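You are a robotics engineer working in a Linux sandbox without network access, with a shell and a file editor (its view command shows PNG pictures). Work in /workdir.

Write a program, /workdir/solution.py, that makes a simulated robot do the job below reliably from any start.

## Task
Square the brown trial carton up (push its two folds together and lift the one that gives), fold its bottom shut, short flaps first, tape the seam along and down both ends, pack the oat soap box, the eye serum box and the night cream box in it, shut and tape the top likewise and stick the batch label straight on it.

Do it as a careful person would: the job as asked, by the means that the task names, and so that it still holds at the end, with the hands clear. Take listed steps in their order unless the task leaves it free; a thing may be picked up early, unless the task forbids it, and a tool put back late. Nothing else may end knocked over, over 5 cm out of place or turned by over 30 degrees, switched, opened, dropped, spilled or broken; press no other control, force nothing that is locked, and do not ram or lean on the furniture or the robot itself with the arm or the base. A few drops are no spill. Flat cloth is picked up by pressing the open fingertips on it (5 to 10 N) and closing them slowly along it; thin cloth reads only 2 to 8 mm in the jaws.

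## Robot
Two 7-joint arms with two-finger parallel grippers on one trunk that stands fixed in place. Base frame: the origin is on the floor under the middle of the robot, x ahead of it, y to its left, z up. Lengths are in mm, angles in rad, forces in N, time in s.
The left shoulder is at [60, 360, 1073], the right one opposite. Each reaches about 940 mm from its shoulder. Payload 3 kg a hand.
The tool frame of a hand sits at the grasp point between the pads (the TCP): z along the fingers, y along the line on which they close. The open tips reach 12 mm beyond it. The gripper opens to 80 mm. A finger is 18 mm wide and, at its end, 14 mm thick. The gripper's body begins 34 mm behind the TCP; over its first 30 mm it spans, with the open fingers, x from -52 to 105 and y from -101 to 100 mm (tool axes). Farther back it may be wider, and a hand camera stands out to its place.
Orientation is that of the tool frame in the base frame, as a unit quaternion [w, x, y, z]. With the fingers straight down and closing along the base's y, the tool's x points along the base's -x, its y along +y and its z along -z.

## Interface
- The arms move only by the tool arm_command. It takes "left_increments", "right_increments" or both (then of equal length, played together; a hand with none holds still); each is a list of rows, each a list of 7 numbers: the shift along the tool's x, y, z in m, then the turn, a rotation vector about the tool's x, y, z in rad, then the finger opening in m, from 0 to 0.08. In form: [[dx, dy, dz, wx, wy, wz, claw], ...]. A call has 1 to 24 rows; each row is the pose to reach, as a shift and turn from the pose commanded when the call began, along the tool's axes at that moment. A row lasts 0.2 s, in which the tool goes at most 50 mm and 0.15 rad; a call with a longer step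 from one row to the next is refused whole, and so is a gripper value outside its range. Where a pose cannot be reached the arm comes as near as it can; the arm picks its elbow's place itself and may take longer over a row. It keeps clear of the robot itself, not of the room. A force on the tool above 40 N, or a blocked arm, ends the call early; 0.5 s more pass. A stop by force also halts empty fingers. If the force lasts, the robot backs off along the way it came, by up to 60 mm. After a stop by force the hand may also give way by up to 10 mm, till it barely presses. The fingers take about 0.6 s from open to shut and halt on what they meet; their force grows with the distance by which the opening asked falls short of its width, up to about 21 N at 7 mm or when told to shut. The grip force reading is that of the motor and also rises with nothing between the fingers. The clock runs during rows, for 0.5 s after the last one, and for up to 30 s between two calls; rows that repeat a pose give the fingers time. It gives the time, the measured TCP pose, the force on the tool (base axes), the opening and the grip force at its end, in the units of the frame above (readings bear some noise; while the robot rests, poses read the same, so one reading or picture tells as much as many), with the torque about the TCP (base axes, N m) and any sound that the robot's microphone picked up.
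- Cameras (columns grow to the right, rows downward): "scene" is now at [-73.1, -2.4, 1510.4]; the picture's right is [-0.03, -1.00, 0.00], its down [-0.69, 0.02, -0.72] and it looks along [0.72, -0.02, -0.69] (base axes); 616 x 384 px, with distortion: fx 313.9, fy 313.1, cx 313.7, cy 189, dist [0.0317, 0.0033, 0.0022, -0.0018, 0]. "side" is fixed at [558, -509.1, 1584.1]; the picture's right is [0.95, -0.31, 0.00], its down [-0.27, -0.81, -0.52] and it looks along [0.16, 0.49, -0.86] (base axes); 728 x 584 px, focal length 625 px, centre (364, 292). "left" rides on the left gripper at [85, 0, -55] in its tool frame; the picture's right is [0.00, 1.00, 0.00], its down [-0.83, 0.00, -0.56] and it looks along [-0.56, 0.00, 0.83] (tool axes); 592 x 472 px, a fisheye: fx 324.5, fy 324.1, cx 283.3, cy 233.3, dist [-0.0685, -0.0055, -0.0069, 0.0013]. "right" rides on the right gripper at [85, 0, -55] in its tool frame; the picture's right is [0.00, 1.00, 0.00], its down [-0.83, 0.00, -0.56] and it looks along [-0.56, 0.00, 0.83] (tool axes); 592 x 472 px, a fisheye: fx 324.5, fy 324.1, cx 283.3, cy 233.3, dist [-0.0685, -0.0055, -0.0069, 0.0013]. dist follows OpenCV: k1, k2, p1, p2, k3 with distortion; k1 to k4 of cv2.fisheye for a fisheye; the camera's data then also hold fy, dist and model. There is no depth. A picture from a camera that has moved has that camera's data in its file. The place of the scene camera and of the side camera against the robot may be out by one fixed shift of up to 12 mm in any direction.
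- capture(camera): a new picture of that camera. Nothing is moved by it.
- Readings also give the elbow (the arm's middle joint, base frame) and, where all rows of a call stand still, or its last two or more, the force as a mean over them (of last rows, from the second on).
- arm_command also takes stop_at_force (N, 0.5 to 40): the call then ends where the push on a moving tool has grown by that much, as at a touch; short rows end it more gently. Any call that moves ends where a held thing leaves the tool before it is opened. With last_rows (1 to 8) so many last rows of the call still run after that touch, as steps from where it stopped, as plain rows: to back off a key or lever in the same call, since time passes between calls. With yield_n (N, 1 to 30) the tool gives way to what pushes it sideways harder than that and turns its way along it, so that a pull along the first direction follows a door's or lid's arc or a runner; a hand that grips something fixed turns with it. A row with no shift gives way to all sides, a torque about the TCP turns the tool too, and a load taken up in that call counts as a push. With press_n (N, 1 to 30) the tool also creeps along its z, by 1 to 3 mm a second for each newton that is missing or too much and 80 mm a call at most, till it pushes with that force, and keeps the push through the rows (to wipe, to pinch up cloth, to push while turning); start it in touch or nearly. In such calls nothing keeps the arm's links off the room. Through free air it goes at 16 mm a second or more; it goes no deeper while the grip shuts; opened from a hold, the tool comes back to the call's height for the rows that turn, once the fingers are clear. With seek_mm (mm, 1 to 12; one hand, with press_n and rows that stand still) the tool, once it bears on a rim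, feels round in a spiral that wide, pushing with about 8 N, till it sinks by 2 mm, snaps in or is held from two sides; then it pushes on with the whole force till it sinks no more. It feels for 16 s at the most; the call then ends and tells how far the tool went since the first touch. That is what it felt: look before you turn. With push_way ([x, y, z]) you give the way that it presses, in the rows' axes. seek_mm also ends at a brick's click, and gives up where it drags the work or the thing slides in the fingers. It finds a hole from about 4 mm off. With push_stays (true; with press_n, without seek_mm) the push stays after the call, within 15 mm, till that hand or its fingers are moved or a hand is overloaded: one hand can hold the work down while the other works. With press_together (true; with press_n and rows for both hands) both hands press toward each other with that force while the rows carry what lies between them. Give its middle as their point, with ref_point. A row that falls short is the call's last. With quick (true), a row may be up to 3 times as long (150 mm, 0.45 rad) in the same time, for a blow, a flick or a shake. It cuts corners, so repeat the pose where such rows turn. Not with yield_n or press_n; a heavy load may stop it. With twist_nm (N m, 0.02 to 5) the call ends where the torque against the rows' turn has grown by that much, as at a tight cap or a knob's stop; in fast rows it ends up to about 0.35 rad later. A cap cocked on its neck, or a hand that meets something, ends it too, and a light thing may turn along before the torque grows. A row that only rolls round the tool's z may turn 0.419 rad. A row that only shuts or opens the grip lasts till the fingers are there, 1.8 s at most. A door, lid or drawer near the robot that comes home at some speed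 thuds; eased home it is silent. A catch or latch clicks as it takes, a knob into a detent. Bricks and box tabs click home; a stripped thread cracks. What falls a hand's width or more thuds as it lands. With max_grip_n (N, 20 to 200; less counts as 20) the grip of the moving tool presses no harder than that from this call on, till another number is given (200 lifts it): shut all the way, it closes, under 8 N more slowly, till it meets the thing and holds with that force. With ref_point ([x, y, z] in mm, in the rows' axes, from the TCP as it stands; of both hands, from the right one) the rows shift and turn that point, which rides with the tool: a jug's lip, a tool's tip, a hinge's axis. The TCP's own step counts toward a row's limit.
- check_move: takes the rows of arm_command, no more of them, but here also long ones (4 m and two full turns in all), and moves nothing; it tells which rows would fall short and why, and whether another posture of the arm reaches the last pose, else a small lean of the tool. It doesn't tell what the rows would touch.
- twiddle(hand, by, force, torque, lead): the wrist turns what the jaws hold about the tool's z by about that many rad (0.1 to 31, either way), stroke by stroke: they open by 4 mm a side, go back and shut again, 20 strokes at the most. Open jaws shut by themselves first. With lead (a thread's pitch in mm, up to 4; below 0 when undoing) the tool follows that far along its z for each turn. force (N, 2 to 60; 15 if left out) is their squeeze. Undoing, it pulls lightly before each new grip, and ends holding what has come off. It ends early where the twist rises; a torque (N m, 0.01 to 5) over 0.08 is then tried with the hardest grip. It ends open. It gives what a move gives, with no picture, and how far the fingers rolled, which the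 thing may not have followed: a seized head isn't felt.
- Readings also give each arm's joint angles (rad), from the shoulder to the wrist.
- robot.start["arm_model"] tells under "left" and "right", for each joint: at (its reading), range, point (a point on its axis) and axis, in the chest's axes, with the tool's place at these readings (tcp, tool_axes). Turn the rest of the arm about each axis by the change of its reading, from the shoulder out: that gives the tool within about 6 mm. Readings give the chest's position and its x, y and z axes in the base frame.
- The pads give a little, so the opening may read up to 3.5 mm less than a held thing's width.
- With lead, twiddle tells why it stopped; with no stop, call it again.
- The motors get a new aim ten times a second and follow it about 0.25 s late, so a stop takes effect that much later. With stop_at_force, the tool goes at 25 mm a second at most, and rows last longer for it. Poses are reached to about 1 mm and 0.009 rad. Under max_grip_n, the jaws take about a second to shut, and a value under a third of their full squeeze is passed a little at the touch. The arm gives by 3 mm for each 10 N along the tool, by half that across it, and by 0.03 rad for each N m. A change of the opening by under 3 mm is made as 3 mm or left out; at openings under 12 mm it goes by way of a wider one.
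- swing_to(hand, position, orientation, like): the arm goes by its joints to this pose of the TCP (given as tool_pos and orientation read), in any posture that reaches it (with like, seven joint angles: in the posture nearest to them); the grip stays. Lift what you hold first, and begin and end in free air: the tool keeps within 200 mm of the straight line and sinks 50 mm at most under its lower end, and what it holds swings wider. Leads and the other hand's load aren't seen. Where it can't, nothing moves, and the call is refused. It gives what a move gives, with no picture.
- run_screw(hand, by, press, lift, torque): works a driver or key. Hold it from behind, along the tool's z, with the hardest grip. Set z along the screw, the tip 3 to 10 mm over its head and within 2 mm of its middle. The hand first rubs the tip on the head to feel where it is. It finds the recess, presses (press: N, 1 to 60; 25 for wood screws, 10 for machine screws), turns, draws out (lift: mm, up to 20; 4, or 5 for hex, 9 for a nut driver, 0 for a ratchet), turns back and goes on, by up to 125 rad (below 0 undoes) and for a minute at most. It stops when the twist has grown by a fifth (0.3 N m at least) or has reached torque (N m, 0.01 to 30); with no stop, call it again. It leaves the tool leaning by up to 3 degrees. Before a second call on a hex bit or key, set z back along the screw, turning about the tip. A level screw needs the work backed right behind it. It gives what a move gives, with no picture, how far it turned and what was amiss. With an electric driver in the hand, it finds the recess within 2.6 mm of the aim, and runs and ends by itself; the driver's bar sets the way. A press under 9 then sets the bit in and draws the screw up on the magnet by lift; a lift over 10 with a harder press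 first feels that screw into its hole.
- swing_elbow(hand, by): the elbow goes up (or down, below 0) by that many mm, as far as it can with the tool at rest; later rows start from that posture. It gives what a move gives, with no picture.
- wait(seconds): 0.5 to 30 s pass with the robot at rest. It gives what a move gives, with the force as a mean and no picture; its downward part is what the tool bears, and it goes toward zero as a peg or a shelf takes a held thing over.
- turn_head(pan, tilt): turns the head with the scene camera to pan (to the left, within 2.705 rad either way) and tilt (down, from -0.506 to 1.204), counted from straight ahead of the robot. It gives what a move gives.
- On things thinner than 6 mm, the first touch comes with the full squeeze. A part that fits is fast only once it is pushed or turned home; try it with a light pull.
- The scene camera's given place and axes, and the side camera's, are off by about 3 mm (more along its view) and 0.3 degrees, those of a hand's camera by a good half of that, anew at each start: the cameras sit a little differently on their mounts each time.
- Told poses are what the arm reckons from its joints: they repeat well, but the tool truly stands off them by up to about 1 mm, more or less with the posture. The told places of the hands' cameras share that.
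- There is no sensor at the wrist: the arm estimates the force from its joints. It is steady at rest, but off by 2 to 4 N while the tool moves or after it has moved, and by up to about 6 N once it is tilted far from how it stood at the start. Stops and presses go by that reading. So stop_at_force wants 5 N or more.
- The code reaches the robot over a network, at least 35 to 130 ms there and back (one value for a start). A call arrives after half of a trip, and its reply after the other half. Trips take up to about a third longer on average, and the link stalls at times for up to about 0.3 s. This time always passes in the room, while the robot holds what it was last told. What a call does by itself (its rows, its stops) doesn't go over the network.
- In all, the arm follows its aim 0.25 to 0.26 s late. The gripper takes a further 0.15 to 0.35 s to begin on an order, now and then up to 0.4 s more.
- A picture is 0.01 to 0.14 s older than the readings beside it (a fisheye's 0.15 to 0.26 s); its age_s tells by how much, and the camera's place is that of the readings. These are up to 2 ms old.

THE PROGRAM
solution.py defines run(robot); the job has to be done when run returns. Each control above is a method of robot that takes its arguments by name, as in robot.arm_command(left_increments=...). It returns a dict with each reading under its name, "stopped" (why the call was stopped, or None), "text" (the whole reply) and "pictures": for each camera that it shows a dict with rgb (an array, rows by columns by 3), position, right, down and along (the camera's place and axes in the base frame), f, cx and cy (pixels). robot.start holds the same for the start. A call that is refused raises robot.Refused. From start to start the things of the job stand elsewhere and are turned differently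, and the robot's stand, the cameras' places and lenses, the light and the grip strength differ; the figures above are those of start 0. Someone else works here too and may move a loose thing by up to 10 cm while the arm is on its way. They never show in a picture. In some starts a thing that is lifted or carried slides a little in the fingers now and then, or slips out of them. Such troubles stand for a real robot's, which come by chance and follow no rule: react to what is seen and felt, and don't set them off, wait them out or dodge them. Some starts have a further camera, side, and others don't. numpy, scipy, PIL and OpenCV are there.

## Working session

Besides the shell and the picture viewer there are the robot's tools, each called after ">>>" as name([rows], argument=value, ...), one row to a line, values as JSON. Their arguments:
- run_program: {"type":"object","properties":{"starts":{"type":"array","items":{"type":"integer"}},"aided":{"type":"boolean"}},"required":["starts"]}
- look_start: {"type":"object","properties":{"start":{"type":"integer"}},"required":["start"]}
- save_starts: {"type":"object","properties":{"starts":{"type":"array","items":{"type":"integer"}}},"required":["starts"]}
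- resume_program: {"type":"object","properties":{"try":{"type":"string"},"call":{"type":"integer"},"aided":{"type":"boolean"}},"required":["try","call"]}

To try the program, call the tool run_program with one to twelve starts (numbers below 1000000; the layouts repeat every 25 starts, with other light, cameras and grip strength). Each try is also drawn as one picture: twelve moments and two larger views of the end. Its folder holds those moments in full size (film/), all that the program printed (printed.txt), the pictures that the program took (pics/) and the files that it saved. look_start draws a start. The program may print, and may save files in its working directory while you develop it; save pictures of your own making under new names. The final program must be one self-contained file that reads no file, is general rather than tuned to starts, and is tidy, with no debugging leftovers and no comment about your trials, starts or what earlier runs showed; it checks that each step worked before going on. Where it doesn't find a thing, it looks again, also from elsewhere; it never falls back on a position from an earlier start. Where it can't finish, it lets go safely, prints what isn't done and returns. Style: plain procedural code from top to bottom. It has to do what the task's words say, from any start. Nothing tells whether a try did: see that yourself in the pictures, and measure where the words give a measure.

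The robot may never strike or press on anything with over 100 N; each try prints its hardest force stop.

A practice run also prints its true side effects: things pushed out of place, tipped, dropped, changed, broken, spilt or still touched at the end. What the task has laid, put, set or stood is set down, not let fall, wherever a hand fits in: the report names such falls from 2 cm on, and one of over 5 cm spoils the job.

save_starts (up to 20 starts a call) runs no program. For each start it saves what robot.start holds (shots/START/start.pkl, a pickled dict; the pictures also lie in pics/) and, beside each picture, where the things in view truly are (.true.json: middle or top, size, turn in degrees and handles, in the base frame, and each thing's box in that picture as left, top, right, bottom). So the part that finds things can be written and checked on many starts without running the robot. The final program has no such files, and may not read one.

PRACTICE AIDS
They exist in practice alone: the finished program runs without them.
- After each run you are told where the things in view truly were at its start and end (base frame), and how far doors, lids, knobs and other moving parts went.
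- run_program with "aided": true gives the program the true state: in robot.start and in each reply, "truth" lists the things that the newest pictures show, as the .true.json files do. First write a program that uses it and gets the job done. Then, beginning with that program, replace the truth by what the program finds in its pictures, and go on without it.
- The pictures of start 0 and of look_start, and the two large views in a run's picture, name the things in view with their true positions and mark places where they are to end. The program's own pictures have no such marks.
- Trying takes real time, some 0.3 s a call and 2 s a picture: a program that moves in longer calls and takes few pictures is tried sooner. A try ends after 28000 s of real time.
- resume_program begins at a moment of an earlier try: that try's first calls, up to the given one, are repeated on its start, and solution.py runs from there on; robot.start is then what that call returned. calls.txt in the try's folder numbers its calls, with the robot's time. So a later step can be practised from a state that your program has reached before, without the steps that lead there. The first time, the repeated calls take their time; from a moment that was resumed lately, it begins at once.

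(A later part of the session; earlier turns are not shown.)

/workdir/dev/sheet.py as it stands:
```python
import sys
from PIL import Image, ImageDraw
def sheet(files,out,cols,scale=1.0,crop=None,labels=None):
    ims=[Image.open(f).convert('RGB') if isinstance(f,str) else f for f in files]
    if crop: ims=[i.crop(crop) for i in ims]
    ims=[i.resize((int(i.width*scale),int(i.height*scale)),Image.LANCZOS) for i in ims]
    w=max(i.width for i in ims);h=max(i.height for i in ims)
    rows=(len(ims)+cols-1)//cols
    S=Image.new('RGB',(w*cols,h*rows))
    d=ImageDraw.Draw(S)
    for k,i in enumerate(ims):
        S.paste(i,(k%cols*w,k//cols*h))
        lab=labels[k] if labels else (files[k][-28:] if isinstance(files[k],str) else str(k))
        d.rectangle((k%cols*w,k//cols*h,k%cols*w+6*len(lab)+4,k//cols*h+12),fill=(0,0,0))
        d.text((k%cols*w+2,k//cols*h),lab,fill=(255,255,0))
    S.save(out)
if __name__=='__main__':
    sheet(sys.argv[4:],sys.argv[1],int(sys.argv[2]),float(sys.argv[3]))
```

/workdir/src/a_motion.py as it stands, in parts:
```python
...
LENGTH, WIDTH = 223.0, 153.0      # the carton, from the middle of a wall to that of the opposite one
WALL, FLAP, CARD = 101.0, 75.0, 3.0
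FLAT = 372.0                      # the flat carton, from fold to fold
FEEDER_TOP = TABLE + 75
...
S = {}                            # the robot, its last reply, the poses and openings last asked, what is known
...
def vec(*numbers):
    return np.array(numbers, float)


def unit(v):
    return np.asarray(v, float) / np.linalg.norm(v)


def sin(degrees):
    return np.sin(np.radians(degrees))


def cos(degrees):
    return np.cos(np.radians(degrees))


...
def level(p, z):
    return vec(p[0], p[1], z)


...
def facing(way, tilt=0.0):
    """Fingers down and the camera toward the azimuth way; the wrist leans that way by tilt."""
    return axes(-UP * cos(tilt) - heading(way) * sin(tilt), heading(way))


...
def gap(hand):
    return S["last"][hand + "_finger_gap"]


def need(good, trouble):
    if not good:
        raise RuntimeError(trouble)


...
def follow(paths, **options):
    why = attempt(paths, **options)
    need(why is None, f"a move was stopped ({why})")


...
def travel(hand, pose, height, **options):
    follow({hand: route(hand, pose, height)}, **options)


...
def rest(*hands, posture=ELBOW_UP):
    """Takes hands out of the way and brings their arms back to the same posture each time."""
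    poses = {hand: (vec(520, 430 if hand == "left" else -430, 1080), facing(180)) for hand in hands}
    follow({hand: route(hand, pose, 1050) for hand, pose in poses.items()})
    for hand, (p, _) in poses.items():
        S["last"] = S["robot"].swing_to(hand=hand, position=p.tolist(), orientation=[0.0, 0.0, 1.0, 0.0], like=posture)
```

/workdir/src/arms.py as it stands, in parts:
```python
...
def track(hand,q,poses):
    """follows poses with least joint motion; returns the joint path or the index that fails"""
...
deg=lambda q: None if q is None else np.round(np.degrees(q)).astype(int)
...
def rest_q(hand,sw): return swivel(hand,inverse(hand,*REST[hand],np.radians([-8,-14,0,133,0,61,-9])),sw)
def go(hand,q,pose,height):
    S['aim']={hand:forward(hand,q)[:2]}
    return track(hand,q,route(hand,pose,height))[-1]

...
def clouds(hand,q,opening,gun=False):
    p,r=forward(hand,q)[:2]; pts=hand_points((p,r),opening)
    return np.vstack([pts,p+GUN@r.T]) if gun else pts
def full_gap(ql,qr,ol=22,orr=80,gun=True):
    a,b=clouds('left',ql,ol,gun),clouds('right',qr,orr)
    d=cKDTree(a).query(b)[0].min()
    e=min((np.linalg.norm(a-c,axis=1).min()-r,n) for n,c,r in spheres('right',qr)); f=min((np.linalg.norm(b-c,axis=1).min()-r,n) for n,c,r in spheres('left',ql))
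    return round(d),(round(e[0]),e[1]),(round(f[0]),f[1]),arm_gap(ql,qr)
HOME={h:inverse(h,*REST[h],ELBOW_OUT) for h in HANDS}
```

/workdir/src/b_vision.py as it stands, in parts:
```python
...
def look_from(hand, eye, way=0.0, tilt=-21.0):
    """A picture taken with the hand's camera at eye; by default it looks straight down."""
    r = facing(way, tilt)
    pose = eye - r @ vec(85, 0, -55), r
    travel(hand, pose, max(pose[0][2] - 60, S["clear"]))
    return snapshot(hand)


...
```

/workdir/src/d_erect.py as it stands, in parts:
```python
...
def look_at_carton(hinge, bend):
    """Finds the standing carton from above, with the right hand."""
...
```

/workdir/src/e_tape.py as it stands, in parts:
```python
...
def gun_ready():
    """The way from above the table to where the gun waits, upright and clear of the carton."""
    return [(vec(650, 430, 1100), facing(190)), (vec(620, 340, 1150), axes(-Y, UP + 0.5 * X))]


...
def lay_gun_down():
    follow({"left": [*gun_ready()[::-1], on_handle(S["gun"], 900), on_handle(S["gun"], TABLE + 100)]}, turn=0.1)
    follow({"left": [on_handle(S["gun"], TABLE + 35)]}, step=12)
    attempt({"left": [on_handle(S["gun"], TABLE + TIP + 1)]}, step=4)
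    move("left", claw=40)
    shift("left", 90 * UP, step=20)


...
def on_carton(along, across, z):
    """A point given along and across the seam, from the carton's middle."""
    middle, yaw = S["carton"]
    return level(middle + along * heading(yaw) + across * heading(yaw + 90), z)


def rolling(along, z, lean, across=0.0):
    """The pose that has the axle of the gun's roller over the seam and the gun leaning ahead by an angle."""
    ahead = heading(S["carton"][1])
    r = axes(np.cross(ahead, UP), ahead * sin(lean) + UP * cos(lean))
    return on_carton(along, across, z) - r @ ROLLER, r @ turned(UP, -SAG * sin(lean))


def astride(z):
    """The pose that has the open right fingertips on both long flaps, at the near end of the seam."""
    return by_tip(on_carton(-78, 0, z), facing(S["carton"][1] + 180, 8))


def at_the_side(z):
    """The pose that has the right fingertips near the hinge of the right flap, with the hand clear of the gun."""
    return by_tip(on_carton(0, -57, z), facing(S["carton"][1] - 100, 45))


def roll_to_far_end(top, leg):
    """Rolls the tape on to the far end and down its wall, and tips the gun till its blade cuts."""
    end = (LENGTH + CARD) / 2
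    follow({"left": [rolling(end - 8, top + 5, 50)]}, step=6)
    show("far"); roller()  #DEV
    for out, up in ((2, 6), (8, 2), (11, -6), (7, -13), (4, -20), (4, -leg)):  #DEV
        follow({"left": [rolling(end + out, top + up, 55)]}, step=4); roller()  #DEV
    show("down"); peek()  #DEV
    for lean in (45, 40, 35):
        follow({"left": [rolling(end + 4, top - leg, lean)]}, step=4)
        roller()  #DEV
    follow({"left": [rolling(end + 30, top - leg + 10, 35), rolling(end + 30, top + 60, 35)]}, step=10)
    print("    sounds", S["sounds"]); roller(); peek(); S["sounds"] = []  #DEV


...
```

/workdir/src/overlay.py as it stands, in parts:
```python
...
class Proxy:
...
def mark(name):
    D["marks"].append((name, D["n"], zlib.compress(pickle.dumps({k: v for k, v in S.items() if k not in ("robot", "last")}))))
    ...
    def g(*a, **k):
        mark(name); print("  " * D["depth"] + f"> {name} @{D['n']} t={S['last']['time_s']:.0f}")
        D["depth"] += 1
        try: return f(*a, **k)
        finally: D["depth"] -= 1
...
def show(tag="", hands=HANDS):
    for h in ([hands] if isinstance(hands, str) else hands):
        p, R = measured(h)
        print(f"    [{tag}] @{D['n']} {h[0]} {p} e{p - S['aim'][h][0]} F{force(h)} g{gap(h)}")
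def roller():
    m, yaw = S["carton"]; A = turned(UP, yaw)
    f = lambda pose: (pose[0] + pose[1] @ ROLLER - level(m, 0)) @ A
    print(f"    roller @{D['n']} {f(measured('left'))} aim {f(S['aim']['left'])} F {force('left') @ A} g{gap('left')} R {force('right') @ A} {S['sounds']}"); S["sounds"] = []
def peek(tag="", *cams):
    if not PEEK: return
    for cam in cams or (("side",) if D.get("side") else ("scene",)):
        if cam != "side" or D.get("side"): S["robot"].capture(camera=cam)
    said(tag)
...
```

```bash
cd /workdir/src; python - <<'E'
s=open('e_tape.py').read()
a=s.index('def roll_to_far_end(')
s=s[:a]+'''def roll(*stops, step=5):
    """Takes the roller through stops, each (along, z, lean). Returns how often the tape was heard to unwind."""
    S["sounds"] = []
    follow({"left": [rolling(*stop) for stop in stops]}, step=step, turn=0.1)
    roller()  #DEV
    need(15 < gap("left") < 36, "the tape gun left the hand")
    return S["sounds"].count("rip")


def set_roller(stops):
    """Presses the roller on harder, stop by stop, till the tape takes. Returns that stop's number."""
    for k, stop in enumerate(stops):
        if roll(stop, step=4):
            return k
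    raise RuntimeError("the tape does not take")


def roll_to_far_end(top, low, leg):
    """Rolls on at the height low, then down the far wall, where the blade cuts. Tells whether the tape took there."""
    roll((END - 8, low, 48), step=7)
    roll((END + 20, low, 50), (END + 20, top - 10, 52), (END + 1, top - 15, 55))
    stuck = roll((END + 1, top - leg, 55), step=4) > 0
    peek()  #DEV
    roll((END + 2, top - leg, 35), step=4)
    roll((END + 30, top - leg + 10, 35), (END + 30, top + 60, 35), step=12)
    return stuck


def tack_flaps(top):
    """Holds the long flaps down and tapes the far half of the seam, so that they stay shut by themselves.

    Returns the height at which the roller presses on the seam.
    """
    travel("right", astride(top + 90), top + 150, claw=70)
    follow({"right": [astride(top + 60), astride(top - 7)]}, step=8)
    show("hold", "right"); peek()  #DEV
    follow({"left": [rolling(40, top + 110, 45, 120), rolling(25, top + 50, 45)]}, turn=0.1)
    roll((25, top + 18, 45), step=10)
    low = top + 6 - 3 * set_roller([(25 + 2 * k, top + 8 - 3 * k, 45) for k in range(6)])
    roll_to_far_end(top, low, 45)
    follow({"right": [astride(top + 50)]}, step=15)
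    peek("tacked")  #DEV
    return low


def tape_seam(top, low):
    """Runs one strip up the near wall, along the seam and down the far wall. Tells whether it took all the way."""
    travel("right", at_the_side(top + 50), top + 70, claw=0)
    follow({"right": [at_the_side(top - 1)]}, step=8)
    show("side", "right"); peek()  #DEV
    roll((0, top + 60, 10), (-END - 35, top + 50, 0), step=40)
    roll((-END - 25, top - 48, 0), step=15)
    near = -END + 4 * set_roller([(-END - 4 + 4 * k, top - 48, 0) for k in range(5)])
    stuck = roll((near, top - 10, 0), step=4) > 0
    roll((near - 6, top + 2, 5), (near - 6, top + 17, 15), (-END + 16, top + 16, 25))
    stuck &= roll((-END + 16, low, 30), (0, low, 42)) > 1
    peek()  #DEV
    stuck &= roll_to_far_end(top, low, 52)
    follow({"right": [at_the_side(top + 50)]}, step=15)
    return stuck
'''
open('e_tape.py','w').write(s)
s=open('a_motion.py').read()
s=s.replace("FLAT = 372.0 ", "END = (LENGTH + CARD) / 2         # from its middle to the outside of an end wall\nFLAT = 372.0 ",1)
open('a_motion.py','w').write(s)
E
python - <<'E'
exec(open('/workdir/src/arms.py').read())
S['chest']=vec(0,0,1073)
def card(points,foot):
    n=unit(vec(-1,0,0.51)); d=(points-vec(foot,0,730))@n
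    above=points[:,2]-990
    return np.where(above>0,np.maximum(d,above),d).min()
for front,W in ((550,655),(600,697),(600,703)):
  S['carton']=(vec(W,55,730),36.)
  for top in (908.5,835.5):
    q=rest_q('left',0); q=track('left',q,gun_ready()[::1]+[rolling(40,top+110,45,120)])[-1]
    for hold,o,pts in ((astride(top-7),70,[(25,5,45)]),(at_the_side(top-1),0,[(0,60,10),(-148,50,0),(-138,-48,0),(-105,-48,0),(-105,-10,0),(-111,17,15),(-97,16,25),(-97,5,30),(-50,5,36),(0,5,42),(50,5,45)])):
      qr=go('right',rest_q('right',0),hold,top+150); out=[]
      for a,z,l in pts+[(105,5,48),(133,5,50),(133,-10,52),(114,-15,55),(114,-52,55),(114,-52,35),(143,-42,35),(143,60,35)]:
        pose=rolling(a,top+z,l); q2=track('left',q,[pose])[-1]
        if q2 is None: out.append('X'); continue
        q=q2
        pts=clouds('left',q,22,True); g=full_gap(q,qr,22,o)
        out.append((round(card(pts,front+315)),min(g[0],g[1][0],g[2][0],g[3][0]+14)))
      print(W,top,*[f"{o[0]}/{o[1]}" if o!='X' else o for o in out])
E
cat > /tmp/code.py <<'E'
low=tack_flaps(908.5); print(tape_seam(908.5,low)); lay_gun_down()
mark("done")
rest("left"); look_at_carton(907.5,90)
look_from("right", on_carton(-300,0,1020), 216, 15)
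rest("right")
look_from("left", on_carton(230,90,1020), 60, 15)
rest("left")
E
./mk.py dev "$(cat /tmp/code.py)" 050 tack_flaps
```

```text
655 908.5 165/24 99/103 73/132 62/135 66/119 48/132 105/106 88/136 135/136
655 908.5 270/29 371/39 X 295/29 313/29 331/29 315/29 297/30 245/27 192/21 147/32 99/58 73/63 62/65 66/62 48/71 105/65 88/70 135/74
655 835.5 132/24 66/103 40/132 29/135 32/119 15/132 72/106 55/136 102/136
655 835.5 236/28 X 286/43 262/29 279/29 298/29 282/29 264/30 212/27 158/21 114/32 66/58 40/63 29/65 32/62 15/71 72/65 55/70 102/74
697 908.5 172/24 106/103 81/132 69/135 73/119 56/132 112/107 95/136 142/136
697 908.5 277/29 378/32 326/43 302/28 320/28 338/29 322/29 305/29 253/27 199/21 154/32 106/58 81/63 69/65 73/62 56/71 112/64 95/70 142/74
697 835.5 139/24 73/103 47/132 36/135 40/119 22/132 78/107 62/136 109/136
697 835.5 244/29 345/35 293/43 269/29 287/29 305/29 289/29 271/30 219/27 166/21 121/32 73/58 47/63 36/65 40/62 22/71 78/64 62/70 109/74
703 908.5 167/24 101/103 75/132 63/135 68/119 50/132 106/107 90/136 137/136
703 908.5 272/29 373/31 321/43 297/28 314/28 333/29 317/29 299/29 247/27 193/21 149/32 101/58 75/63 63/65 68/62 50/71 106/64 90/70 137/74
703 835.5 134/24 68/103 42/132 30/135 34/119 17/132 73/107 57/136 103/136
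703 835.5 238/29 339/33 288/43 264/29 281/29 299/29 284/29 266/30 214/27 160/21 116/32 68/58 42/63 30/65 34/62 17/71 73/64 57/70 103/74
resume 050_start20 call 215
```

>>> resume_program(try="050_start20", call=215, aided=true)

```text
start 20: the program ran to its end; ended at 452 s after 11 calls; force stops 0; side effects: tc carton back bottom is still touched; tc carton front bottom is still touched; tc gun is still touched; picture: runs/053_start20/film.png
truly, at the start (base frame, mm): brown trial carton middle [655.0, 301.0, 732.0], turned -81.0 degrees; oat soap box middle [682.0, -10.0, 745.0], turned -157.0 degrees; brown trial carton inside top [611.0, 294.0, 808.0], turned -81.0 degrees; eye serum box middle [864.0, -2.0, 747.0], turned -134.0 degrees; night cream box middle [713.0, -260.0, 750.0], turned -39.0 degrees; batch label middle [652.0, 507.0, 805.0], turned -88.0 degrees; brown trial carton left bottom flap middle [565.0, 323.0, 738.0], turned to 0.0 degrees (shut 90.0, open 0.0); brown trial carton front bottom flap middle [567.0, 288.0, 732.0], turned to 0.0 degrees (shut 90.0, open 0.0); brown trial carton left wall middle [649.0, 336.0, 738.0], turned to 2.0 degrees (shut 90.0, open 0.0); label feeder middle [678.0, 508.0, 767.0], turned -88.0 degrees; brown trial carton left top flap middle [733.0, 348.0, 738.0], turned to 0.0 degrees (shut 90.0, open 0.0); brown trial carton back bottom flap middle [589.0, 139.0, 741.0], turned to 0.0 degrees (shut 90.0, open 0.0); brown trial carton front top flap middle [742.0, 314.0, 732.0], turned to 0.0 degrees (shut 90.0, open 0.0); brown trial carton back wall middle [677.0, 153.0, 741.0], turned to 178.0 degrees (shut 90.0, open 0.0); brown trial carton back top flap middle [765.0, 166.0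, 741.0], turned to 0.0 degrees (shut 90.0, open 0.0)
truly, at the end (base frame, mm): brown trial carton middle [612.0, 119.0, 856.0], turned -144.0 degrees; oat soap box middle [694.0, -304.0, 745.0], turned -180.0 degrees; brown trial carton inside top [657.0, 57.0, 901.0], turned -144.0 degrees; eye serum box middle [905.0, -302.0, 747.0], turned -179.0 degrees; night cream box middle [608.0, -303.0, 750.0], turned -90.0 degrees; batch label middle [652.0, 507.0, 805.0], turned -88.0 degrees; brown trial carton right bottom flap middle [598.0, 13.0, 903.0], turned to 90.0 degrees (shut 90.0, open 0.0); brown trial carton right wall middle [567.0, -9.0, 856.0], turned to 89.3 degrees (shut 90.0, open 0.0); blue tape gun middle [737.0, 114.0, 1048.0], turned -142.0 degrees; brown trial carton back bottom flap middle [679.0, 25.0, 907.0], turned to 90.3 degrees (shut 90.0, open 0.0); brown trial carton front bottom flap middle [635.0, 88.0, 907.0], turned to 90.3 degrees (shut 90.0, open 0.0); brown trial carton back wall middle [701.0, -6.0, 856.0], turned to 90.7 degrees (shut 90.0, open 0.0); brown trial carton left bottom flap middle [716.0, 101.0, 903.0], turned to 90.0 degrees (shut 90.0, open 0.0); brown trial carton right top flap middle [566.0, -9.0, 771.0], turned to -0.0 degrees (shut 90.0, open 0.0); brown trial carton front top flap middle [612.0, 119.0, 768.0], turned to 0.8 degrees (shut 90.0, open 0.0); brown trial carton left wall middle [747.0, 123.0, 856.0], turned to 89.3 degrees (shut 90.0, open 0.0)
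truly, parts that move: brown trial carton left bottom flap turns from 90 (shut) to 0 (open) degrees: 0 at the start, 0 to 90 on the way, 90 at the end; brown trial carton front bottom flap turns from 90 (shut) to 0 (open) degrees: 0 at the start, 0 to 90.3 on the way, 90.3 at the end; brown trial carton left wall turns from 90 (shut) to 0 (open) degrees: 2 at the start, 2 to 89.3 on the way, 89.3 at the end; brown trial carton left top flap turns from 90 (shut) to 0 (open) degrees: 0 at the start, 0 to 0 on the way, 0 at the end; brown trial carton back bottom flap turns from 90 (shut) to 0 (open) degrees: 0 at the start, 0 to 90.3 on the way, 90.3 at the end; brown trial carton front top flap turns from 90 (shut) to 0 (open) degrees: 0 at the start, 0 to 1 on the way, 0.8 at the end; brown trial carton back wall turns from 90 (shut) to 0 (open) degrees: 178 at the start, 90.7 to 178 on the way, 90.7 at the end; brown trial carton back top flap turns from 90 (shut) to 0 (open) degrees: 0 at the start, 0 to 0 on the way, 0 at the end

END @226 t=452.3 real=35
```

```bash
cd /workdir; ./lg; d=$(ls -d runs/[0-9]* | tail -1); python dev/sheet.py /tmp/s.png 3 0.9 $(ls $d/pics/*[t].png | tail -3)
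```

```text
> tack_flaps @215 t=433
    [hold] @217 r [593.9  11.5 922.2] e[1.2 1.  8.2] F[ 1.2 -0.2 13.7] g68.3
    T  @218 bb=90 bw=91 fb=90 lb=90 lw=89 rb=90 rw=89 | mid [657.   56.5 856. ] az 36.5 | inside [657.0, 57.0, 901.0] y-144 tNone
    roller @220 [ 21.6   1.4 928.5] aim [ 22.1  -0.  928.6] F [-0.1 -0.9 -4.1] g22.1 R [ 2.8 -0.8 12.9] []
    roller @221 [ 20.8   0.9 920.8] aim [ 22.1  -0.  918.6] F [ 0.2 -1.1 -1.8] g22.1 R [ 2.8 -0.6 13.1] ['rip']
    roller @222 [ 20.9   1.  920.5] aim [ 24.1  -0.  915.6] F [-0.  -0.9  1.9] g22.1 R [ 2.7 -1.1 13.3] []
    roller @223 [ 21.6   0.  919.2] aim [ 26.1   0.  912.6] F [ 1.3 -1.8  4.5] g22.1 R [ 3.  -1.1 12.7] []
    roller @224 [ 22.8  -0.5 917. ] aim [ 28.1   0.  909.6] F [ 0.8 -1.8  5.3] g22.3 R [ 3.3 -1.  12.6] []
    roller @225 [ 24.7  -0.2 914.7] aim [ 30.1  -0.  906.6] F [ 0.6 -1.4  5.2] g22.3 R [ 3.4 -0.8 12.7] []
    roller @226 [ 26.5   0.1 911.9] aim [ 32.1   0.  903.6] F [-0.2 -2.2  5.8] g22.8 R [ 2.9 -0.8 13.1] ['rip']
DEV EXC 226                 ~^^^^^^^^^
  File "solution.py", line 1117, in tack_flaps
    low = top + 6 - 3 * set_roller([(25 + 2 * k, top + 8 - 3 * k, 45) for k in range(6)])
                        ~~~~~~~~~~^^^^^^^^^^^^^^^^^^^^^^^^^^^^^^^^^^^^^^^^^^^^^^^^^^^^^^^
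  File "solution.py", line 1093, in set_roller
    raise RuntimeError("the tape does not take")
RuntimeError: the tape does not take

END @226 t=452.3 real=35
```

View /tmp/s.png

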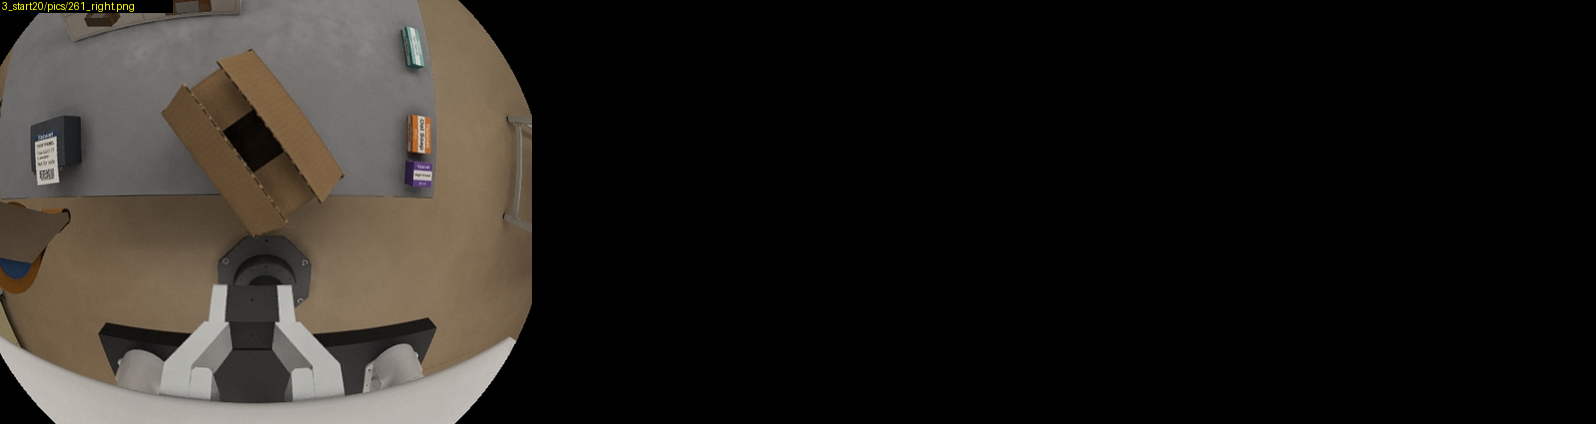

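```bash
cd /workdir/src; sed -i 's/{S\[.sounds.\]}"); S\["sounds"\] = \[\]/{S['"'"'sounds'"'"']}")/' overlay.py; grep -n "roller @" overlay.py | cut -c150-; sed -n 3,14p ../runs/052_start20/joints.txt | cut -c1-100; python - <<'E'
exec(open('/workdir/src/arms.py').read())
print([np.round(np.degrees(j['range'])) for j in S['model']['left']['joints']] if 'joints' in S['model']['left'] else S['model']['left'].keys())
E
./mk.py dev "$(cat /tmp/code.py)" 050 tack_flaps
```

```text
ounds']}")
241 arm_command [ 521.1  -62.1 1150.3] [ 17  -5  23 131 157  39  20] [  98  315 1394] | [694.9   3.4
242 arm_command [ 529.2  -56.4 1055.1] [ 16   6  22 134 159  51  11] [ 154  300 1380] | [695.    3.4
243 arm_command [ 541.9  -47.5 1054.7] [ 15   6  21 134 157  51  14] [ 160  302 1379] | [695.2   3.6
244 arm_command [ 546.2  -43.7 1055.1] [ 15   7  21 133 156  51  14] [ 161  303 1378] | [695.4   3.8
245 arm_command [ 549.   -41.8 1055. ] [ 15   7  21 133 156  51  15] [ 162  303 1378] | [695.5   3.9
247 arm_command [ 549.6  -41.4 1068.8] [ 15   5  21 133 155  50  16] [ 154  305 1381] | [695.6   3.9
248 arm_command [ 549.5  -41.5 1084.1] [ 15   3  21 132 155  48  18] [ 145  307 1384] | [695.6   3.9
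249 arm_command [ 549.1  -41.  1091.4] [ 15   3  21 132 154  47  19] [ 140  308 1385] | [695.6   4. 
250 arm_command [ 546.3  -43.4 1102. ] [ 15   1  21 132 155  46  18] [ 133  309 1387] | [695.6   4. 
251 arm_command [ 548.8  -41.6 1108.3] [ 15   1  21 131 154  45  19] [ 131  310 1388] | [695.6   4. 
252 arm_command [ 555.4  -37.6 1109.9] [ 15   1  21 131 153  45  21] [ 133  311 1388] | [695.6   4. 
253 arm_command [ 579.4  -20.8 1111.9] [ 13   3  19 129 149  46  24] [ 144  313 1385] | [695.6   4. 
dict_keys(['at', 'range', 'point', 'axis', 'slides', 'tcp', 'tool_axes'])
resume 050_start20 call 215
```

>>> resume_program(try="050_start20", call=215, aided=true)

```text
start 20: the program ran to its end; ended at 566 s after 54 calls; force stops 0; side effects: none; picture: runs/054_start20/film.png
truly, at the start (base frame, mm): brown trial carton middle [655.0, 301.0, 732.0], turned -81.0 degrees; oat soap box middle [682.0, -10.0, 745.0], turned -157.0 degrees; brown trial carton inside top [611.0, 294.0, 808.0], turned -81.0 degrees; eye serum box middle [864.0, -2.0, 747.0], turned -134.0 degrees; night cream box middle [713.0, -260.0, 750.0], turned -39.0 degrees; batch label middle [652.0, 507.0, 805.0], turned -88.0 degrees; brown trial carton left bottom flap middle [565.0, 323.0, 738.0], turned to 0.0 degrees (shut 90.0, open 0.0); brown trial carton front bottom flap middle [567.0, 288.0, 732.0], turned to 0.0 degrees (shut 90.0, open 0.0); brown trial carton left wall middle [649.0, 336.0, 738.0], turned to 2.0 degrees (shut 90.0, open 0.0); label feeder middle [678.0, 508.0, 767.0], turned -88.0 degrees; brown trial carton left top flap middle [733.0, 348.0, 738.0], turned to 0.0 degrees (shut 90.0, open 0.0); brown trial carton back bottom flap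 middle [589.0, 139.0, 741.0], turned to 0.0 degrees (shut 90.0, open 0.0); brown trial carton front top flap middle [742.0, 314.0, 732.0], turned to 0.0 degrees (shut 90.0, open 0.0); brown trial carton back wall middle [677.0, 153.0, 741.0], turned to 178.0 degrees (shut 90.0, open 0.0); brown trial carton back top flap middle [765.0, 166.0, 741.0], turned to 0.0 degrees (shut 90.0, open 0.0)
truly, at the end (base frame, mm): brown trial carton middle [610.0, 118.0, 856.0], turned -144.0 degrees; oat soap box middle [694.0, -304.0, 745.0], turned -180.0 degrees; brown trial carton inside top [655.0, 56.0, 901.0], turned -144.0 degrees; eye serum box middle [905.0, -302.0, 747.0], turned -179.0 degrees; night cream box middle [608.0, -303.0, 750.0], turned -90.0 degrees; batch label middle [652.0, 507.0, 805.0], turned -88.0 degrees; label feeder middle [678.0, 508.0, 767.0], turned -88.0 degrees; brown trial carton front bottom flap middle [632.0, 88.0, 907.0], turned to 90.2 degrees (shut 90.0, open 0.0); brown trial carton left bottom flap middle [714.0, 100.0, 903.0], turned to 90.0 degrees (shut 90.0, open 0.0); brown trial carton left wall middle [745.0, 122.0, 856.0], turned to 89.3 degrees (shut 90.0, open 0.0)
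truly, parts that move: brown trial carton left bottom flap turns from 90 (shut) to 0 (open) degrees: 0 at the start, 0 to 90 on the way, 90 at the end; brown trial carton front bottom flap turns from 90 (shut) to 0 (open) degrees: 0 at the start, 0 to 90.3 on the way, 90.2 at the end; brown trial carton left wall turns from 90 (shut) to 0 (open) degrees: 2 at the start, 2 to 89.3 on the way, 89.3 at the end; brown trial carton left top flap turns from 90 (shut) to 0 (open) degrees: 0 at the start, 0 to 0 on the way, 0 at the end; brown trial carton back bottom flap turns from 90 (shut) to 0 (open) degrees: 0 at the start, 0 to 90.3 on the way, 90.3 at the end; brown trial carton front top flap turns from 90 (shut) to 0 (open) degrees: 0 at the start, 0 to 1 on the way, 1 at the end; brown trial carton back wall turns from 90 (shut) to 0 (open) degrees: 178 at the start, 90.7 to 178 on the way, 90.7 at the end; brown trial carton back top flap turns from 90 (shut) to 0 (open) degrees: 0 at the start, 0 to 0.8 on the way, 0.8 at the end
    T  @259 bb=90 bw=91 fb=90 lb=90 lw=89 rb=90 rw=89 | mid [654.5  56.  856. ] az 36.1 | C [610.0, 118.0, 856.0] y-144 t90 | inside [655.0, 56.0, 901.0] y-144 tNone
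END @269 t=565.5 real=217
```

```bash
cd /workdir; ./lg; d=$(ls -d runs/[0-9]* | tail -1); python dev/sheet.py /tmp/s.png 3 0.9 $(ls $d/pics/*[t].png | tail -3)
```

```text
> tack_flaps @215 t=433
    [hold] @217 r [593.9  11.5 922.2] e[1.2 1.  8.2] F[ 1.2 -0.2 13.7] g68.3
    T  @218 bb=90 bw=91 fb=90 lb=90 lw=89 rb=90 rw=89 | mid [657.   56.5 856. ] az 36.5 | inside [657.0, 57.0, 901.0] y-144 tNone
    roller @220 [ 22.5   0.8 928. ] aim [ 22.1  -0.  928.6] F [ 0.3 -1.2 -4. ] g22.1 R [ 3.3 -0.8 12.5] []
    roller @221 [ 20.7   1.  920.8] aim [ 22.1  -0.  918.6] F [-0.1 -1.3 -1.7] g22.1 R [ 2.6 -0.7 13.2] []
    roller @222 [ 20.9   1.2 920.5] aim [ 24.1  -0.  915.6] F [-0.2 -1.   1.9] g22.1 R [ 2.7 -0.9 13.3] ['rip']
    roller @223 [ 97.9   0.6 918.5] aim [102.1  -0.  913.9] F [-1.2 -1.2 -0.1] g22.1 R [ 2.6 -0.9 13.5] ['rip', 'rip']
    roller @224 [115.7   1.  894.3] aim [111.1   0.  896.5] F [ 4.1 -2.2 -5.6] g22.8 R [ 0.6 -0.5 13.5] ['rip']
    roller @225 [115.    1.  864.2] aim [111.1   0.  866.5] F [ 4.9 -0.9 -4.3] g23.0 R [ 1.3 -0.6 13.5] ['rip']
    T  @226 bb=90 bw=91 fb=90 lb=90 lw=89 rb=90 rw=89 | mid [656.5  56.5 856.5] az 36.3 | inside [657.0, 57.0, 901.0] y-144 tNone
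   ** 227 heard: snap
    roller @227 [114.9   0.  863.4] aim [112.4   0.  864.8] F [ 3.4 -1.3 -5.9] g23.0 R [-0.5 -1.7 12.8] ['snap']
    roller @228 [139.6   1.  969.9] aim [140.4   0.  969.8] F [ 0.2 -1.5 -5.6] g23.0 R [ 0.8 -2.1 12.6] []
    T tacked @230 bb=90 bw=91 fb=90 lb=90 lw=89 rb=90 rw=89 | mid [656.5  56.  856. ] az 36.1 | inside [657.0, 57.0, 901.0] y-144 tNone
> tape_seam @230 t=466
    [side] @232 r [695.1   3.4 923.8] e[0.5 0.3 7.4] F[-3.5 -1.8 18.9] g0.0
    T  @233 bb=90 bw=91 fb=90 lb=90 lw=89 rb=90 rw=89 | mid [656.5  56.5 856. ] az 35.9 | inside [657.0, 57.0, 901.0] y-144 tNone
    roller @234 [-147.8   -0.3  959.2] aim [-148.     0.   958.5] F [-0.1 -0.8 -4.3] g22.1 R [ 1.5 -1.6 17.6] []
    roller @235 [-137.6    0.3  861.2] aim [-138.     0.   860.5] F [ 0.2 -3.3 -4.6] g22.1 R [ 2.  -1.3 17.4] []
    roller @236 [-124.    -0.3  860.5] aim [-117.    -0.   860.5] F [-3.9 -3.1 -5.2] g22.1 R [ 1.9 -1.3 17.6] ['rip']
    roller @237 [-120.6    0.1  897.5] aim [-113.     0.   898.5] F [-3.1 -1.4 -7.2] g22.3 R [ 1.9 -1.3 17.7] ['rip']
    roller @238 [-98.6  -0.2 925.6] aim [-99.1   0.  925.1] F [ 0.8 -1.6 -4.1] g22.1 R [ 1.4 -1.5 17.7] []
    roller @240 [ -6.2   0.3 917.1] aim [ -2.9  -0.  913.3] F [ 0.3 -2.2  0.9] g22.3 R [ 1.  -1.2 18.3] ['rip', 'rip', 'rip', 'rip']
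    T  @241 bb=90 bw=91 fb=90 lb=90 lw=89 rb=90 rw=89 | mid [656.5  56.5 856. ] az 35.9 | inside [657.0, 57.0, 901.0] y-144 tNone
    roller @242 [100.    1.1 916.3] aim [102.1  -0.  913.9] F [ 1.  -1.8  1.2] g22.3 R [ 1.7 -1.4 17.4] ['rip', 'rip', 'rip']
    roller @243 [116.    0.4 894.1] aim [111.1   0.  896.5] F [ 5.7 -1.8 -4.2] g23.0 R [ 1.3 -1.2 17.5] ['rip']
    roller @244 [115.4   0.3 856.9] aim [111.1   0.  859.5] F [ 6.1 -2.6 -4.2] g23.0 R [ 0.5 -1.1 18.4] ['rip']
    T  @245 bb=90 bw=91 fb=90 lb=90 lw=89 rb=90 rw=89 | mid [656.   56.5 856. ] az 36.0 | inside [657.0, 57.0, 901.0] y-144 tNone
   ** 246 heard: snap
    roller @246 [118.2   0.2 859.5] aim [112.4   0.  857.8] F [ 7.8 -1.2 -0.4] g23.0 R [-0.3 -1.1 18.7] ['snap']
    roller @247 [140.1  -0.2 970.1] aim [140.4   0.  969.8] F [ 0.7 -3.1 -6.6] g23.0 R [-0.2 -1.1 18.2] []
True
> lay_gun_down @248 t=515
    fit [659.5  59.   35.9] 0.979
    T  @259 bb=90 bw=91 fb=90 lb=90 lw=89 rb=90 rw=89 | mid [654.5  56.  856. ] az 36.1 | inside [655.0, 56.0, 901.0] y-144 tNone
END @269 t=565.5 real=217
```

View /tmp/s.png

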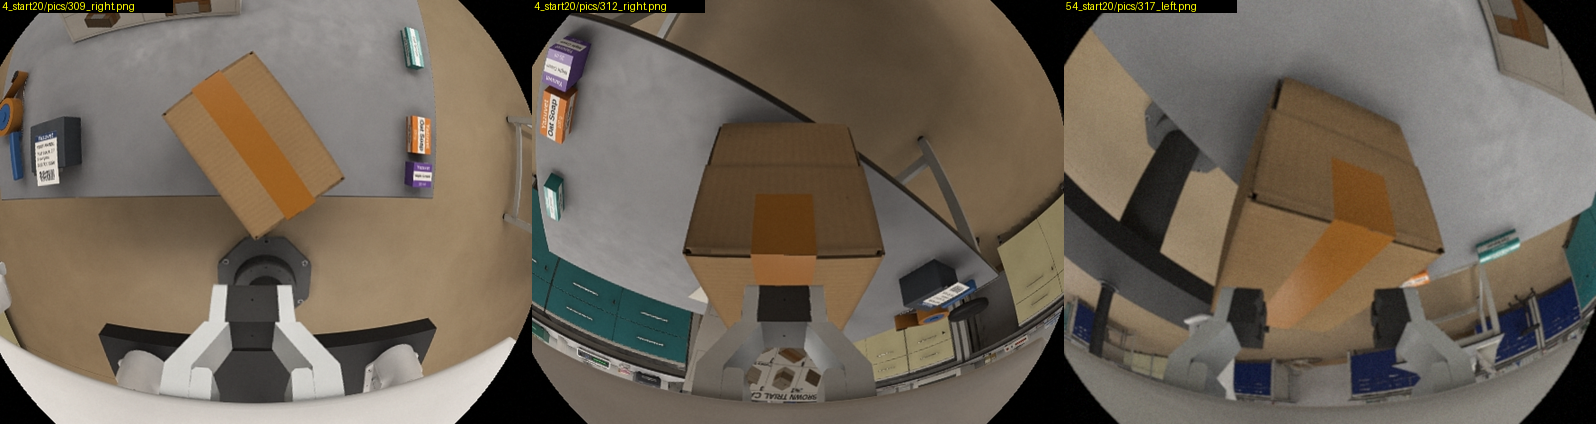

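```bash
cd /workdir/src
python - <<'E'
exec(open('/workdir/src/arms.py').read())
S['chest']=vec(0,0,1073)
def seg(p,a,b):
    t=np.clip((p-a)@(b-a)/((b-a)@(b-a)),0,1); return np.linalg.norm(p-a-t[:,None]*(b-a),axis=1)
def dense_hand(pose):
    parts = [(-20, 20, -105, -34), (-53, -30, -82, -44), (76, 111, -80, -48), (-44, 44, -210, -110)]
    return pose[0]+np.vstack([np.stack(np.meshgrid(np.arange(a,b+.1,1),[0],np.arange(c,d+.1,1)),-1).reshape(-1,3) for a,b,c,d in parts])@pose[1].T
for z in (760,770,804):
  for tilt in (25,30,35):
    o=[]
    for h in (10,15,20,25,30,35):
        P=dense_hand((vec(h,0,z),facing(0,-tilt)))[:,[0,2]]
        d=[min(seg(P,vec(s*76.5,730),vec(s*76.5,834)).min(),seg(P,vec(s*76.5,834),vec(s*(76.5+75*sin(43)),834+75*cos(43))).min())-1.5 for s in (-1,1)]
        o.append(f"{h}:{d[0]:.0f}/{d[1]:.0f}")
    print(z,tilt,*o)
for W in (655,697):
  S['carton']=(vec(W,55,730),36.)
  for name,q0 in (('up',rest_q('right',0)),('out',HOME['right'])):
    for x in (615,850):
      q=go('right',q0,(vec(x,-490,754),facing(0,-30)),900); o=[deg(q)]
      for side in (-1,1):
        pose=on_carton(0,side*28,760),facing(36+side*90,-30)
        q1=go('right',q,(level(pose[0],960),pose[1]),960) if q is not None else None
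        o.append(None if q1 is None else deg(track('right',q1,[pose])[-1]))
      print(W,name,x,*o)
E
```

```text
760 25 10:2/-0 15:7/-1 20:11/-1 25:15/-1 30:20/-1 35:24/-1
760 30 10:-1/10 15:-1/6 20:1/3 25:5/-1 30:10/-1 35:14/-1
760 35 10:-1/21 15:-1/17 20:-1/13 25:-1/10 30:-1/6 35:3/2
770 25 10:2/6 15:7/3 20:12/-1 25:17/-1 30:22/-1 35:27/-1
770 30 10:-1/17 15:3/13 20:7/10 25:11/6 30:15/2 35:19/-1
770 35 10:-1/27 15:-1/24 20:-1/20 25:1/16 30:5/13 35:9/9
804 25 10:11/30 15:16/26 20:20/22 25:25/19 30:29/15 35:34/11
804 30 10:5/40 15:10/36 20:14/33 25:18/29 30:23/25 35:27/22
804 35 10:-1/51 15:3/47 20:7/43 25:11/40 30:16/36 35:21/32
655 up 615 [ -33   41   18  133    2  -22 -204] [ 29  60  13  74 -51  59 -58] [18 61 19 75 17 51 71]
655 up 850 [ -20   64   12   78  -14    9 -185] [ 45  59  -9  76 -29  51 -66] [33 59 -2 74 39 56 61]
655 out 615 [ -90   82   64  124 -123   41 -131] [  3  79  60  72 -94  84 -52] [ -6  79  56  74 -33  54  94]
655 out 850 [ -53   92   67   71  -98   40 -153] [  3  79  61  72 -95  84 -52] [ -8  81  59  74 -38  56  96]
697 up 615 [ -33   41   18  133    2  -22 -204] [ 31  67  10  60 -46  62 -65] [20 69 16 58 17 60 71]
697 up 850 [ -20   64   12   78  -14    9 -185] [ 42  67  -9  62 -26  56 -72] [31 68 -3 57 37 64 64]
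697 out 615 [ -90   82   64  124 -123   41 -131] [  8  83  61  58 -95  83 -59] [  0  84  57  57 -33  63  90]
697 out 850 [ -53   92   67   71  -98   40 -153] [  8  84  61  58 -96  84 -59] [ -1  86  61  57 -38  64  92]
```

```bash
cd /workdir; python - <<'E'
from PIL import Image
a=Image.open('runs/050_start20/pics/266_side.png').crop((0,40,270,390)).resize((810,1050),Image.LANCZOS)
b=Image.open('runs/038_start2/pics/316_left.png').crop((440,30,592,300)).rotate(180).resize((608,1080),Image.LANCZOS)
im=Image.new('RGB',(1420,1080)); im.paste(a,(0,0)); im.paste(b,(810,0)); im.resize((1065,810)).save('/tmp/s.png')
E
```

```text
(no output)
```

View /tmp/s.png

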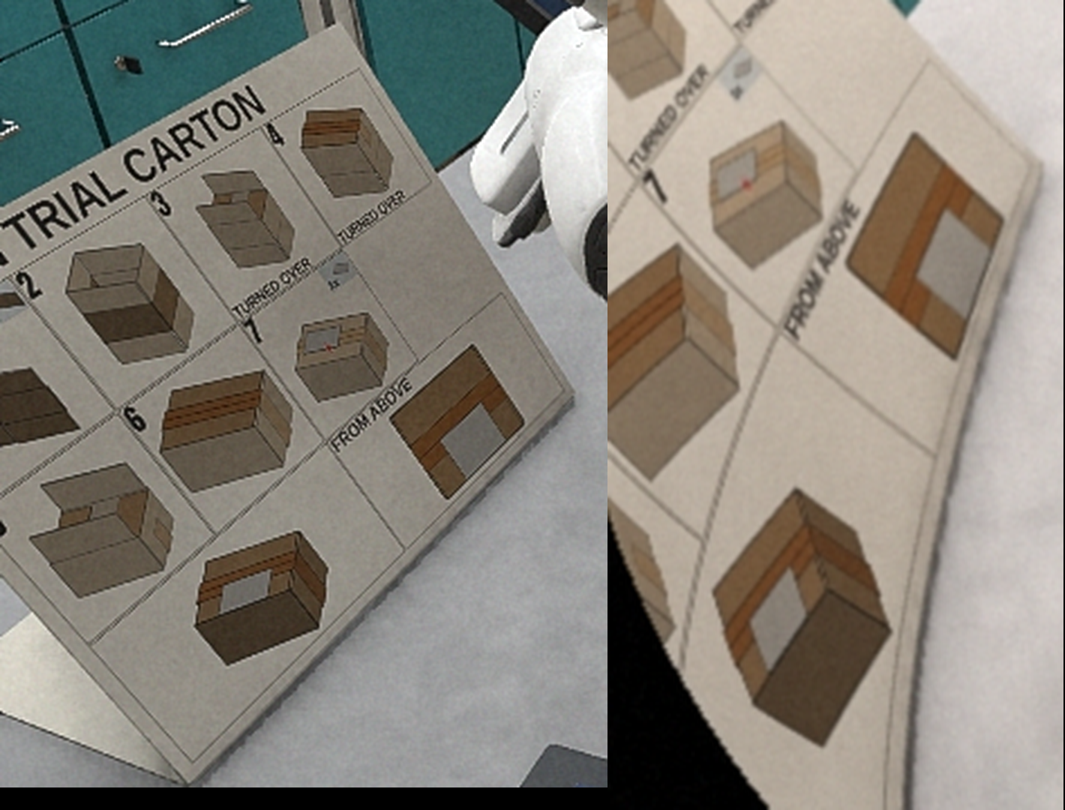

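```bash
cd /workdir; sed -n '/^def lean/,/^def pause/p' runs/040*/solution.py; sed -n '/^def run/,$p' runs/040*/solution.py | cut -c1-200 | grep -v SAVED; cat runs/040*/printed.txt | cut -c1-160 | head -30; grep -n "^CODE" runs/043*/solution.py runs/048*/solution.py | cut -c1-600
```

```text
def lean(az, tilt, roll=0.0):
    """Fingers tilted from straight down toward azimuth az; roll 0: camera on the upper side."""
    h = rotz(az) @ vec(1, 0, 0)
    z = h * np.sin(np.radians(tilt)) - UP * np.cos(np.radians(tilt))
    x = h * np.cos(np.radians(tilt)) + UP * np.sin(np.radians(tilt))
    return axes(z, x) @ rot(UP, roll)
def pause(t=0.5):
def run(robot):
    begin(robot)
    R = lean(0, 55, 90)
    def see(tag):
        show(tag, ["left"]); pause(); capture("left"); tru("label")
    move("left", [612, 315, 811], R, claw=24, step=8); move("left", [622, 315, 805], R, step=4); see("at")
    grip("left", 0); see("shut")
    for d in ([-3, 0, 8], [-3, 0, 15], [-5, 0, 25], [-5, 0, 30], [0, 0, 60]):
        shift("left", d, step=4); see("up")
    capture("side")
[at] 27.7 l [622.1 315.1 805. ] e[0.1 0.1 0. ] F[-1.2  2.1  2.3] g23.9
    {'name': 'batch label', 'centre': [675.0, 315.0, 805.0], 'size': [76.0, 114.0, 0.0], 'yaw': -90.0, 'tilt': 0, 'foot_top_z': [804.0, 806.0]}
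    {'name': 'label feeder', 'centre': [701.0, 315.0, 767.0], 'size': [120.0, 118.0, 75.0], 'yaw': -90.0, 'tilt': 0, 'foot_top_z': [730.0, 805.0]}
[shut] 30.0 l [622.7 315.1 809.9] e[0.7 0.1 4.9] F[ 2.3  1.4 13.6] g8.7
    {'name': 'batch label', 'centre': [675.0, 315.0, 807.0], 'size': [76.0, 114.0, 0.0], 'yaw': -90.0, 'tilt': 0, 'foot_top_z': [805.0, 808.0]}
    {'name': 'label feeder', 'centre': [701.0, 315.0, 767.0], 'size': [120.0, 118.0, 75.0], 'yaw': -90.0, 'tilt': 0, 'foot_top_z': [730.0, 805.0]}
[up] 32.4 l [623.  315.  815.7] e[4.  0.  2.7] F[9.8 2.3 9.2] g5.1
    {'name': 'batch label', 'centre': [675.0, 315.0, 810.0], 'size': [76.0, 114.0, 0.0], 'yaw': -90.0, 'tilt': 0, 'foot_top_z': [805.0, 816.0]}
    {'name': 'label feeder', 'centre': [701.0, 315.0, 767.0], 'size': [120.0, 118.0, 75.0], 'yaw': -90.0, 'tilt': 0, 'foot_top_z': [730.0, 805.0]}
[up] 34.9 l [615.8 315.1 826.5] e[-0.2  0.1 -1.5] F[-1.4  0.7  0.7] g0.4
    {'name': 'batch label', 'centre': [668.0, 316.0, 817.0], 'size': [76.0, 114.0, 0.0], 'yaw': -90.0, 'tilt': 2, 'foot_top_z': [805.0, 829.0]}
    {'name': 'label feeder', 'centre': [701.0, 315.0, 767.0], 'size': [120.0, 118.0, 75.0], 'yaw': -90.0, 'tilt': 0, 'foot_top_z': [730.0, 805.0]}
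[up] 38.0 l [611.6 314.8 853.1] e[ 0.6 -0.2  0.1] F[0.7 2.1 0.3] g0.4
    {'name': 'batch label', 'centre': [661.0, 315.0, 830.0], 'size': [76.0, 114.0, 0.0], 'yaw': -90.0, 'tilt': 26, 'foot_top_z': [805.0, 854.0]}
    {'name': 'label feeder', 'centre': [701.0, 315.0, 767.0], 'size': [120.0, 118.0, 75.0], 'yaw': -90.0, 'tilt': 0, 'foot_top_z': [730.0, 805.0]}
[up] 41.4 l [606.6 314.7 882.7] e[ 0.6 -0.3 -0.3] F[-0.1  1.5  0.4] g0.4
    {'name': 'batch label', 'centre': [646.0, 315.0, 844.0], 'size': [76.0, 114.0, 0.0], 'yaw': -90.0, 'tilt': 46, 'foot_top_z': [805.0, 884.0]}
    {'name': 'label feeder', 'centre': [701.0, 315.0, 767.0], 'size': [120.0, 118.0, 75.0], 'yaw': -90.0, 'tilt': 0, 'foot_top_z': [730.0, 805.0]}
[up] 46.1 l [605.6 315.1 943.1] e[-0.4  0.1  0.1] F[-1.   1.6  0.5] g0.4
    {'name': 'batch label', 'centre': [645.0, 316.0, 905.0], 'size': [76.0, 114.0, 0.0], 'yaw': -90.0, 'tilt': 47, 'foot_top_z': [865.0, 944.0]}
    {'name': 'label feeder', 'centre': [701.0, 315.0, 767.0], 'size': [120.0, 118.0, 75.0], 'yaw': -90.0, 'tilt': 0, 'foot_top_z': [730.0, 805.0]}
runs/043_start20/solution.py:885:CODE = 'pop_open(); bend_square()\nc=S["tube"][0]+vec(0,-110,0)\nrest("right")\ndef tube(pic): return fit_carton(pic, lying_tube, (c[0],c[1],90,90))\nn=tube(look_down("left",c+vec(-115,0,0),1100)); tube(look_down("left",c+vec(-85,0,0),1200))\nif n is None: n=vec(703.5,41.5,90.8,92)\ntumble(vec(n[0],n[1],808.5), n[2], vec(-20,0,40), -35, vec(705,n[1],855.5)); peek()\nrest("left")\ndef standing(x,y,yaw): return block(x,y,yaw,(226,156,252))\nn=fit_carton(look_over("right",vec(705,n[1],0),1300), standing, (705,n[1],90))\nS["carton"]=vec(n[0],n[1],TABLE),n[2]\nslide
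runs/048_start20/solution.py:1118:CODE = 'print(S["carton"])\nrest("left"); rest("right"); look_at_carton(982.5-75,0)\nslide_by_flap(vec(655,55,730),36,982.5); look_at_carton(907.5,0)\nspread_long_flaps(907.5); fold_short_flaps(907.5); fold_long_flaps(907.5)\nrest(*HANDS); take_gun(); look_at_carton(907.5,44); tape_seam(908.5); lay_gun_down()\nmark("done")'
```

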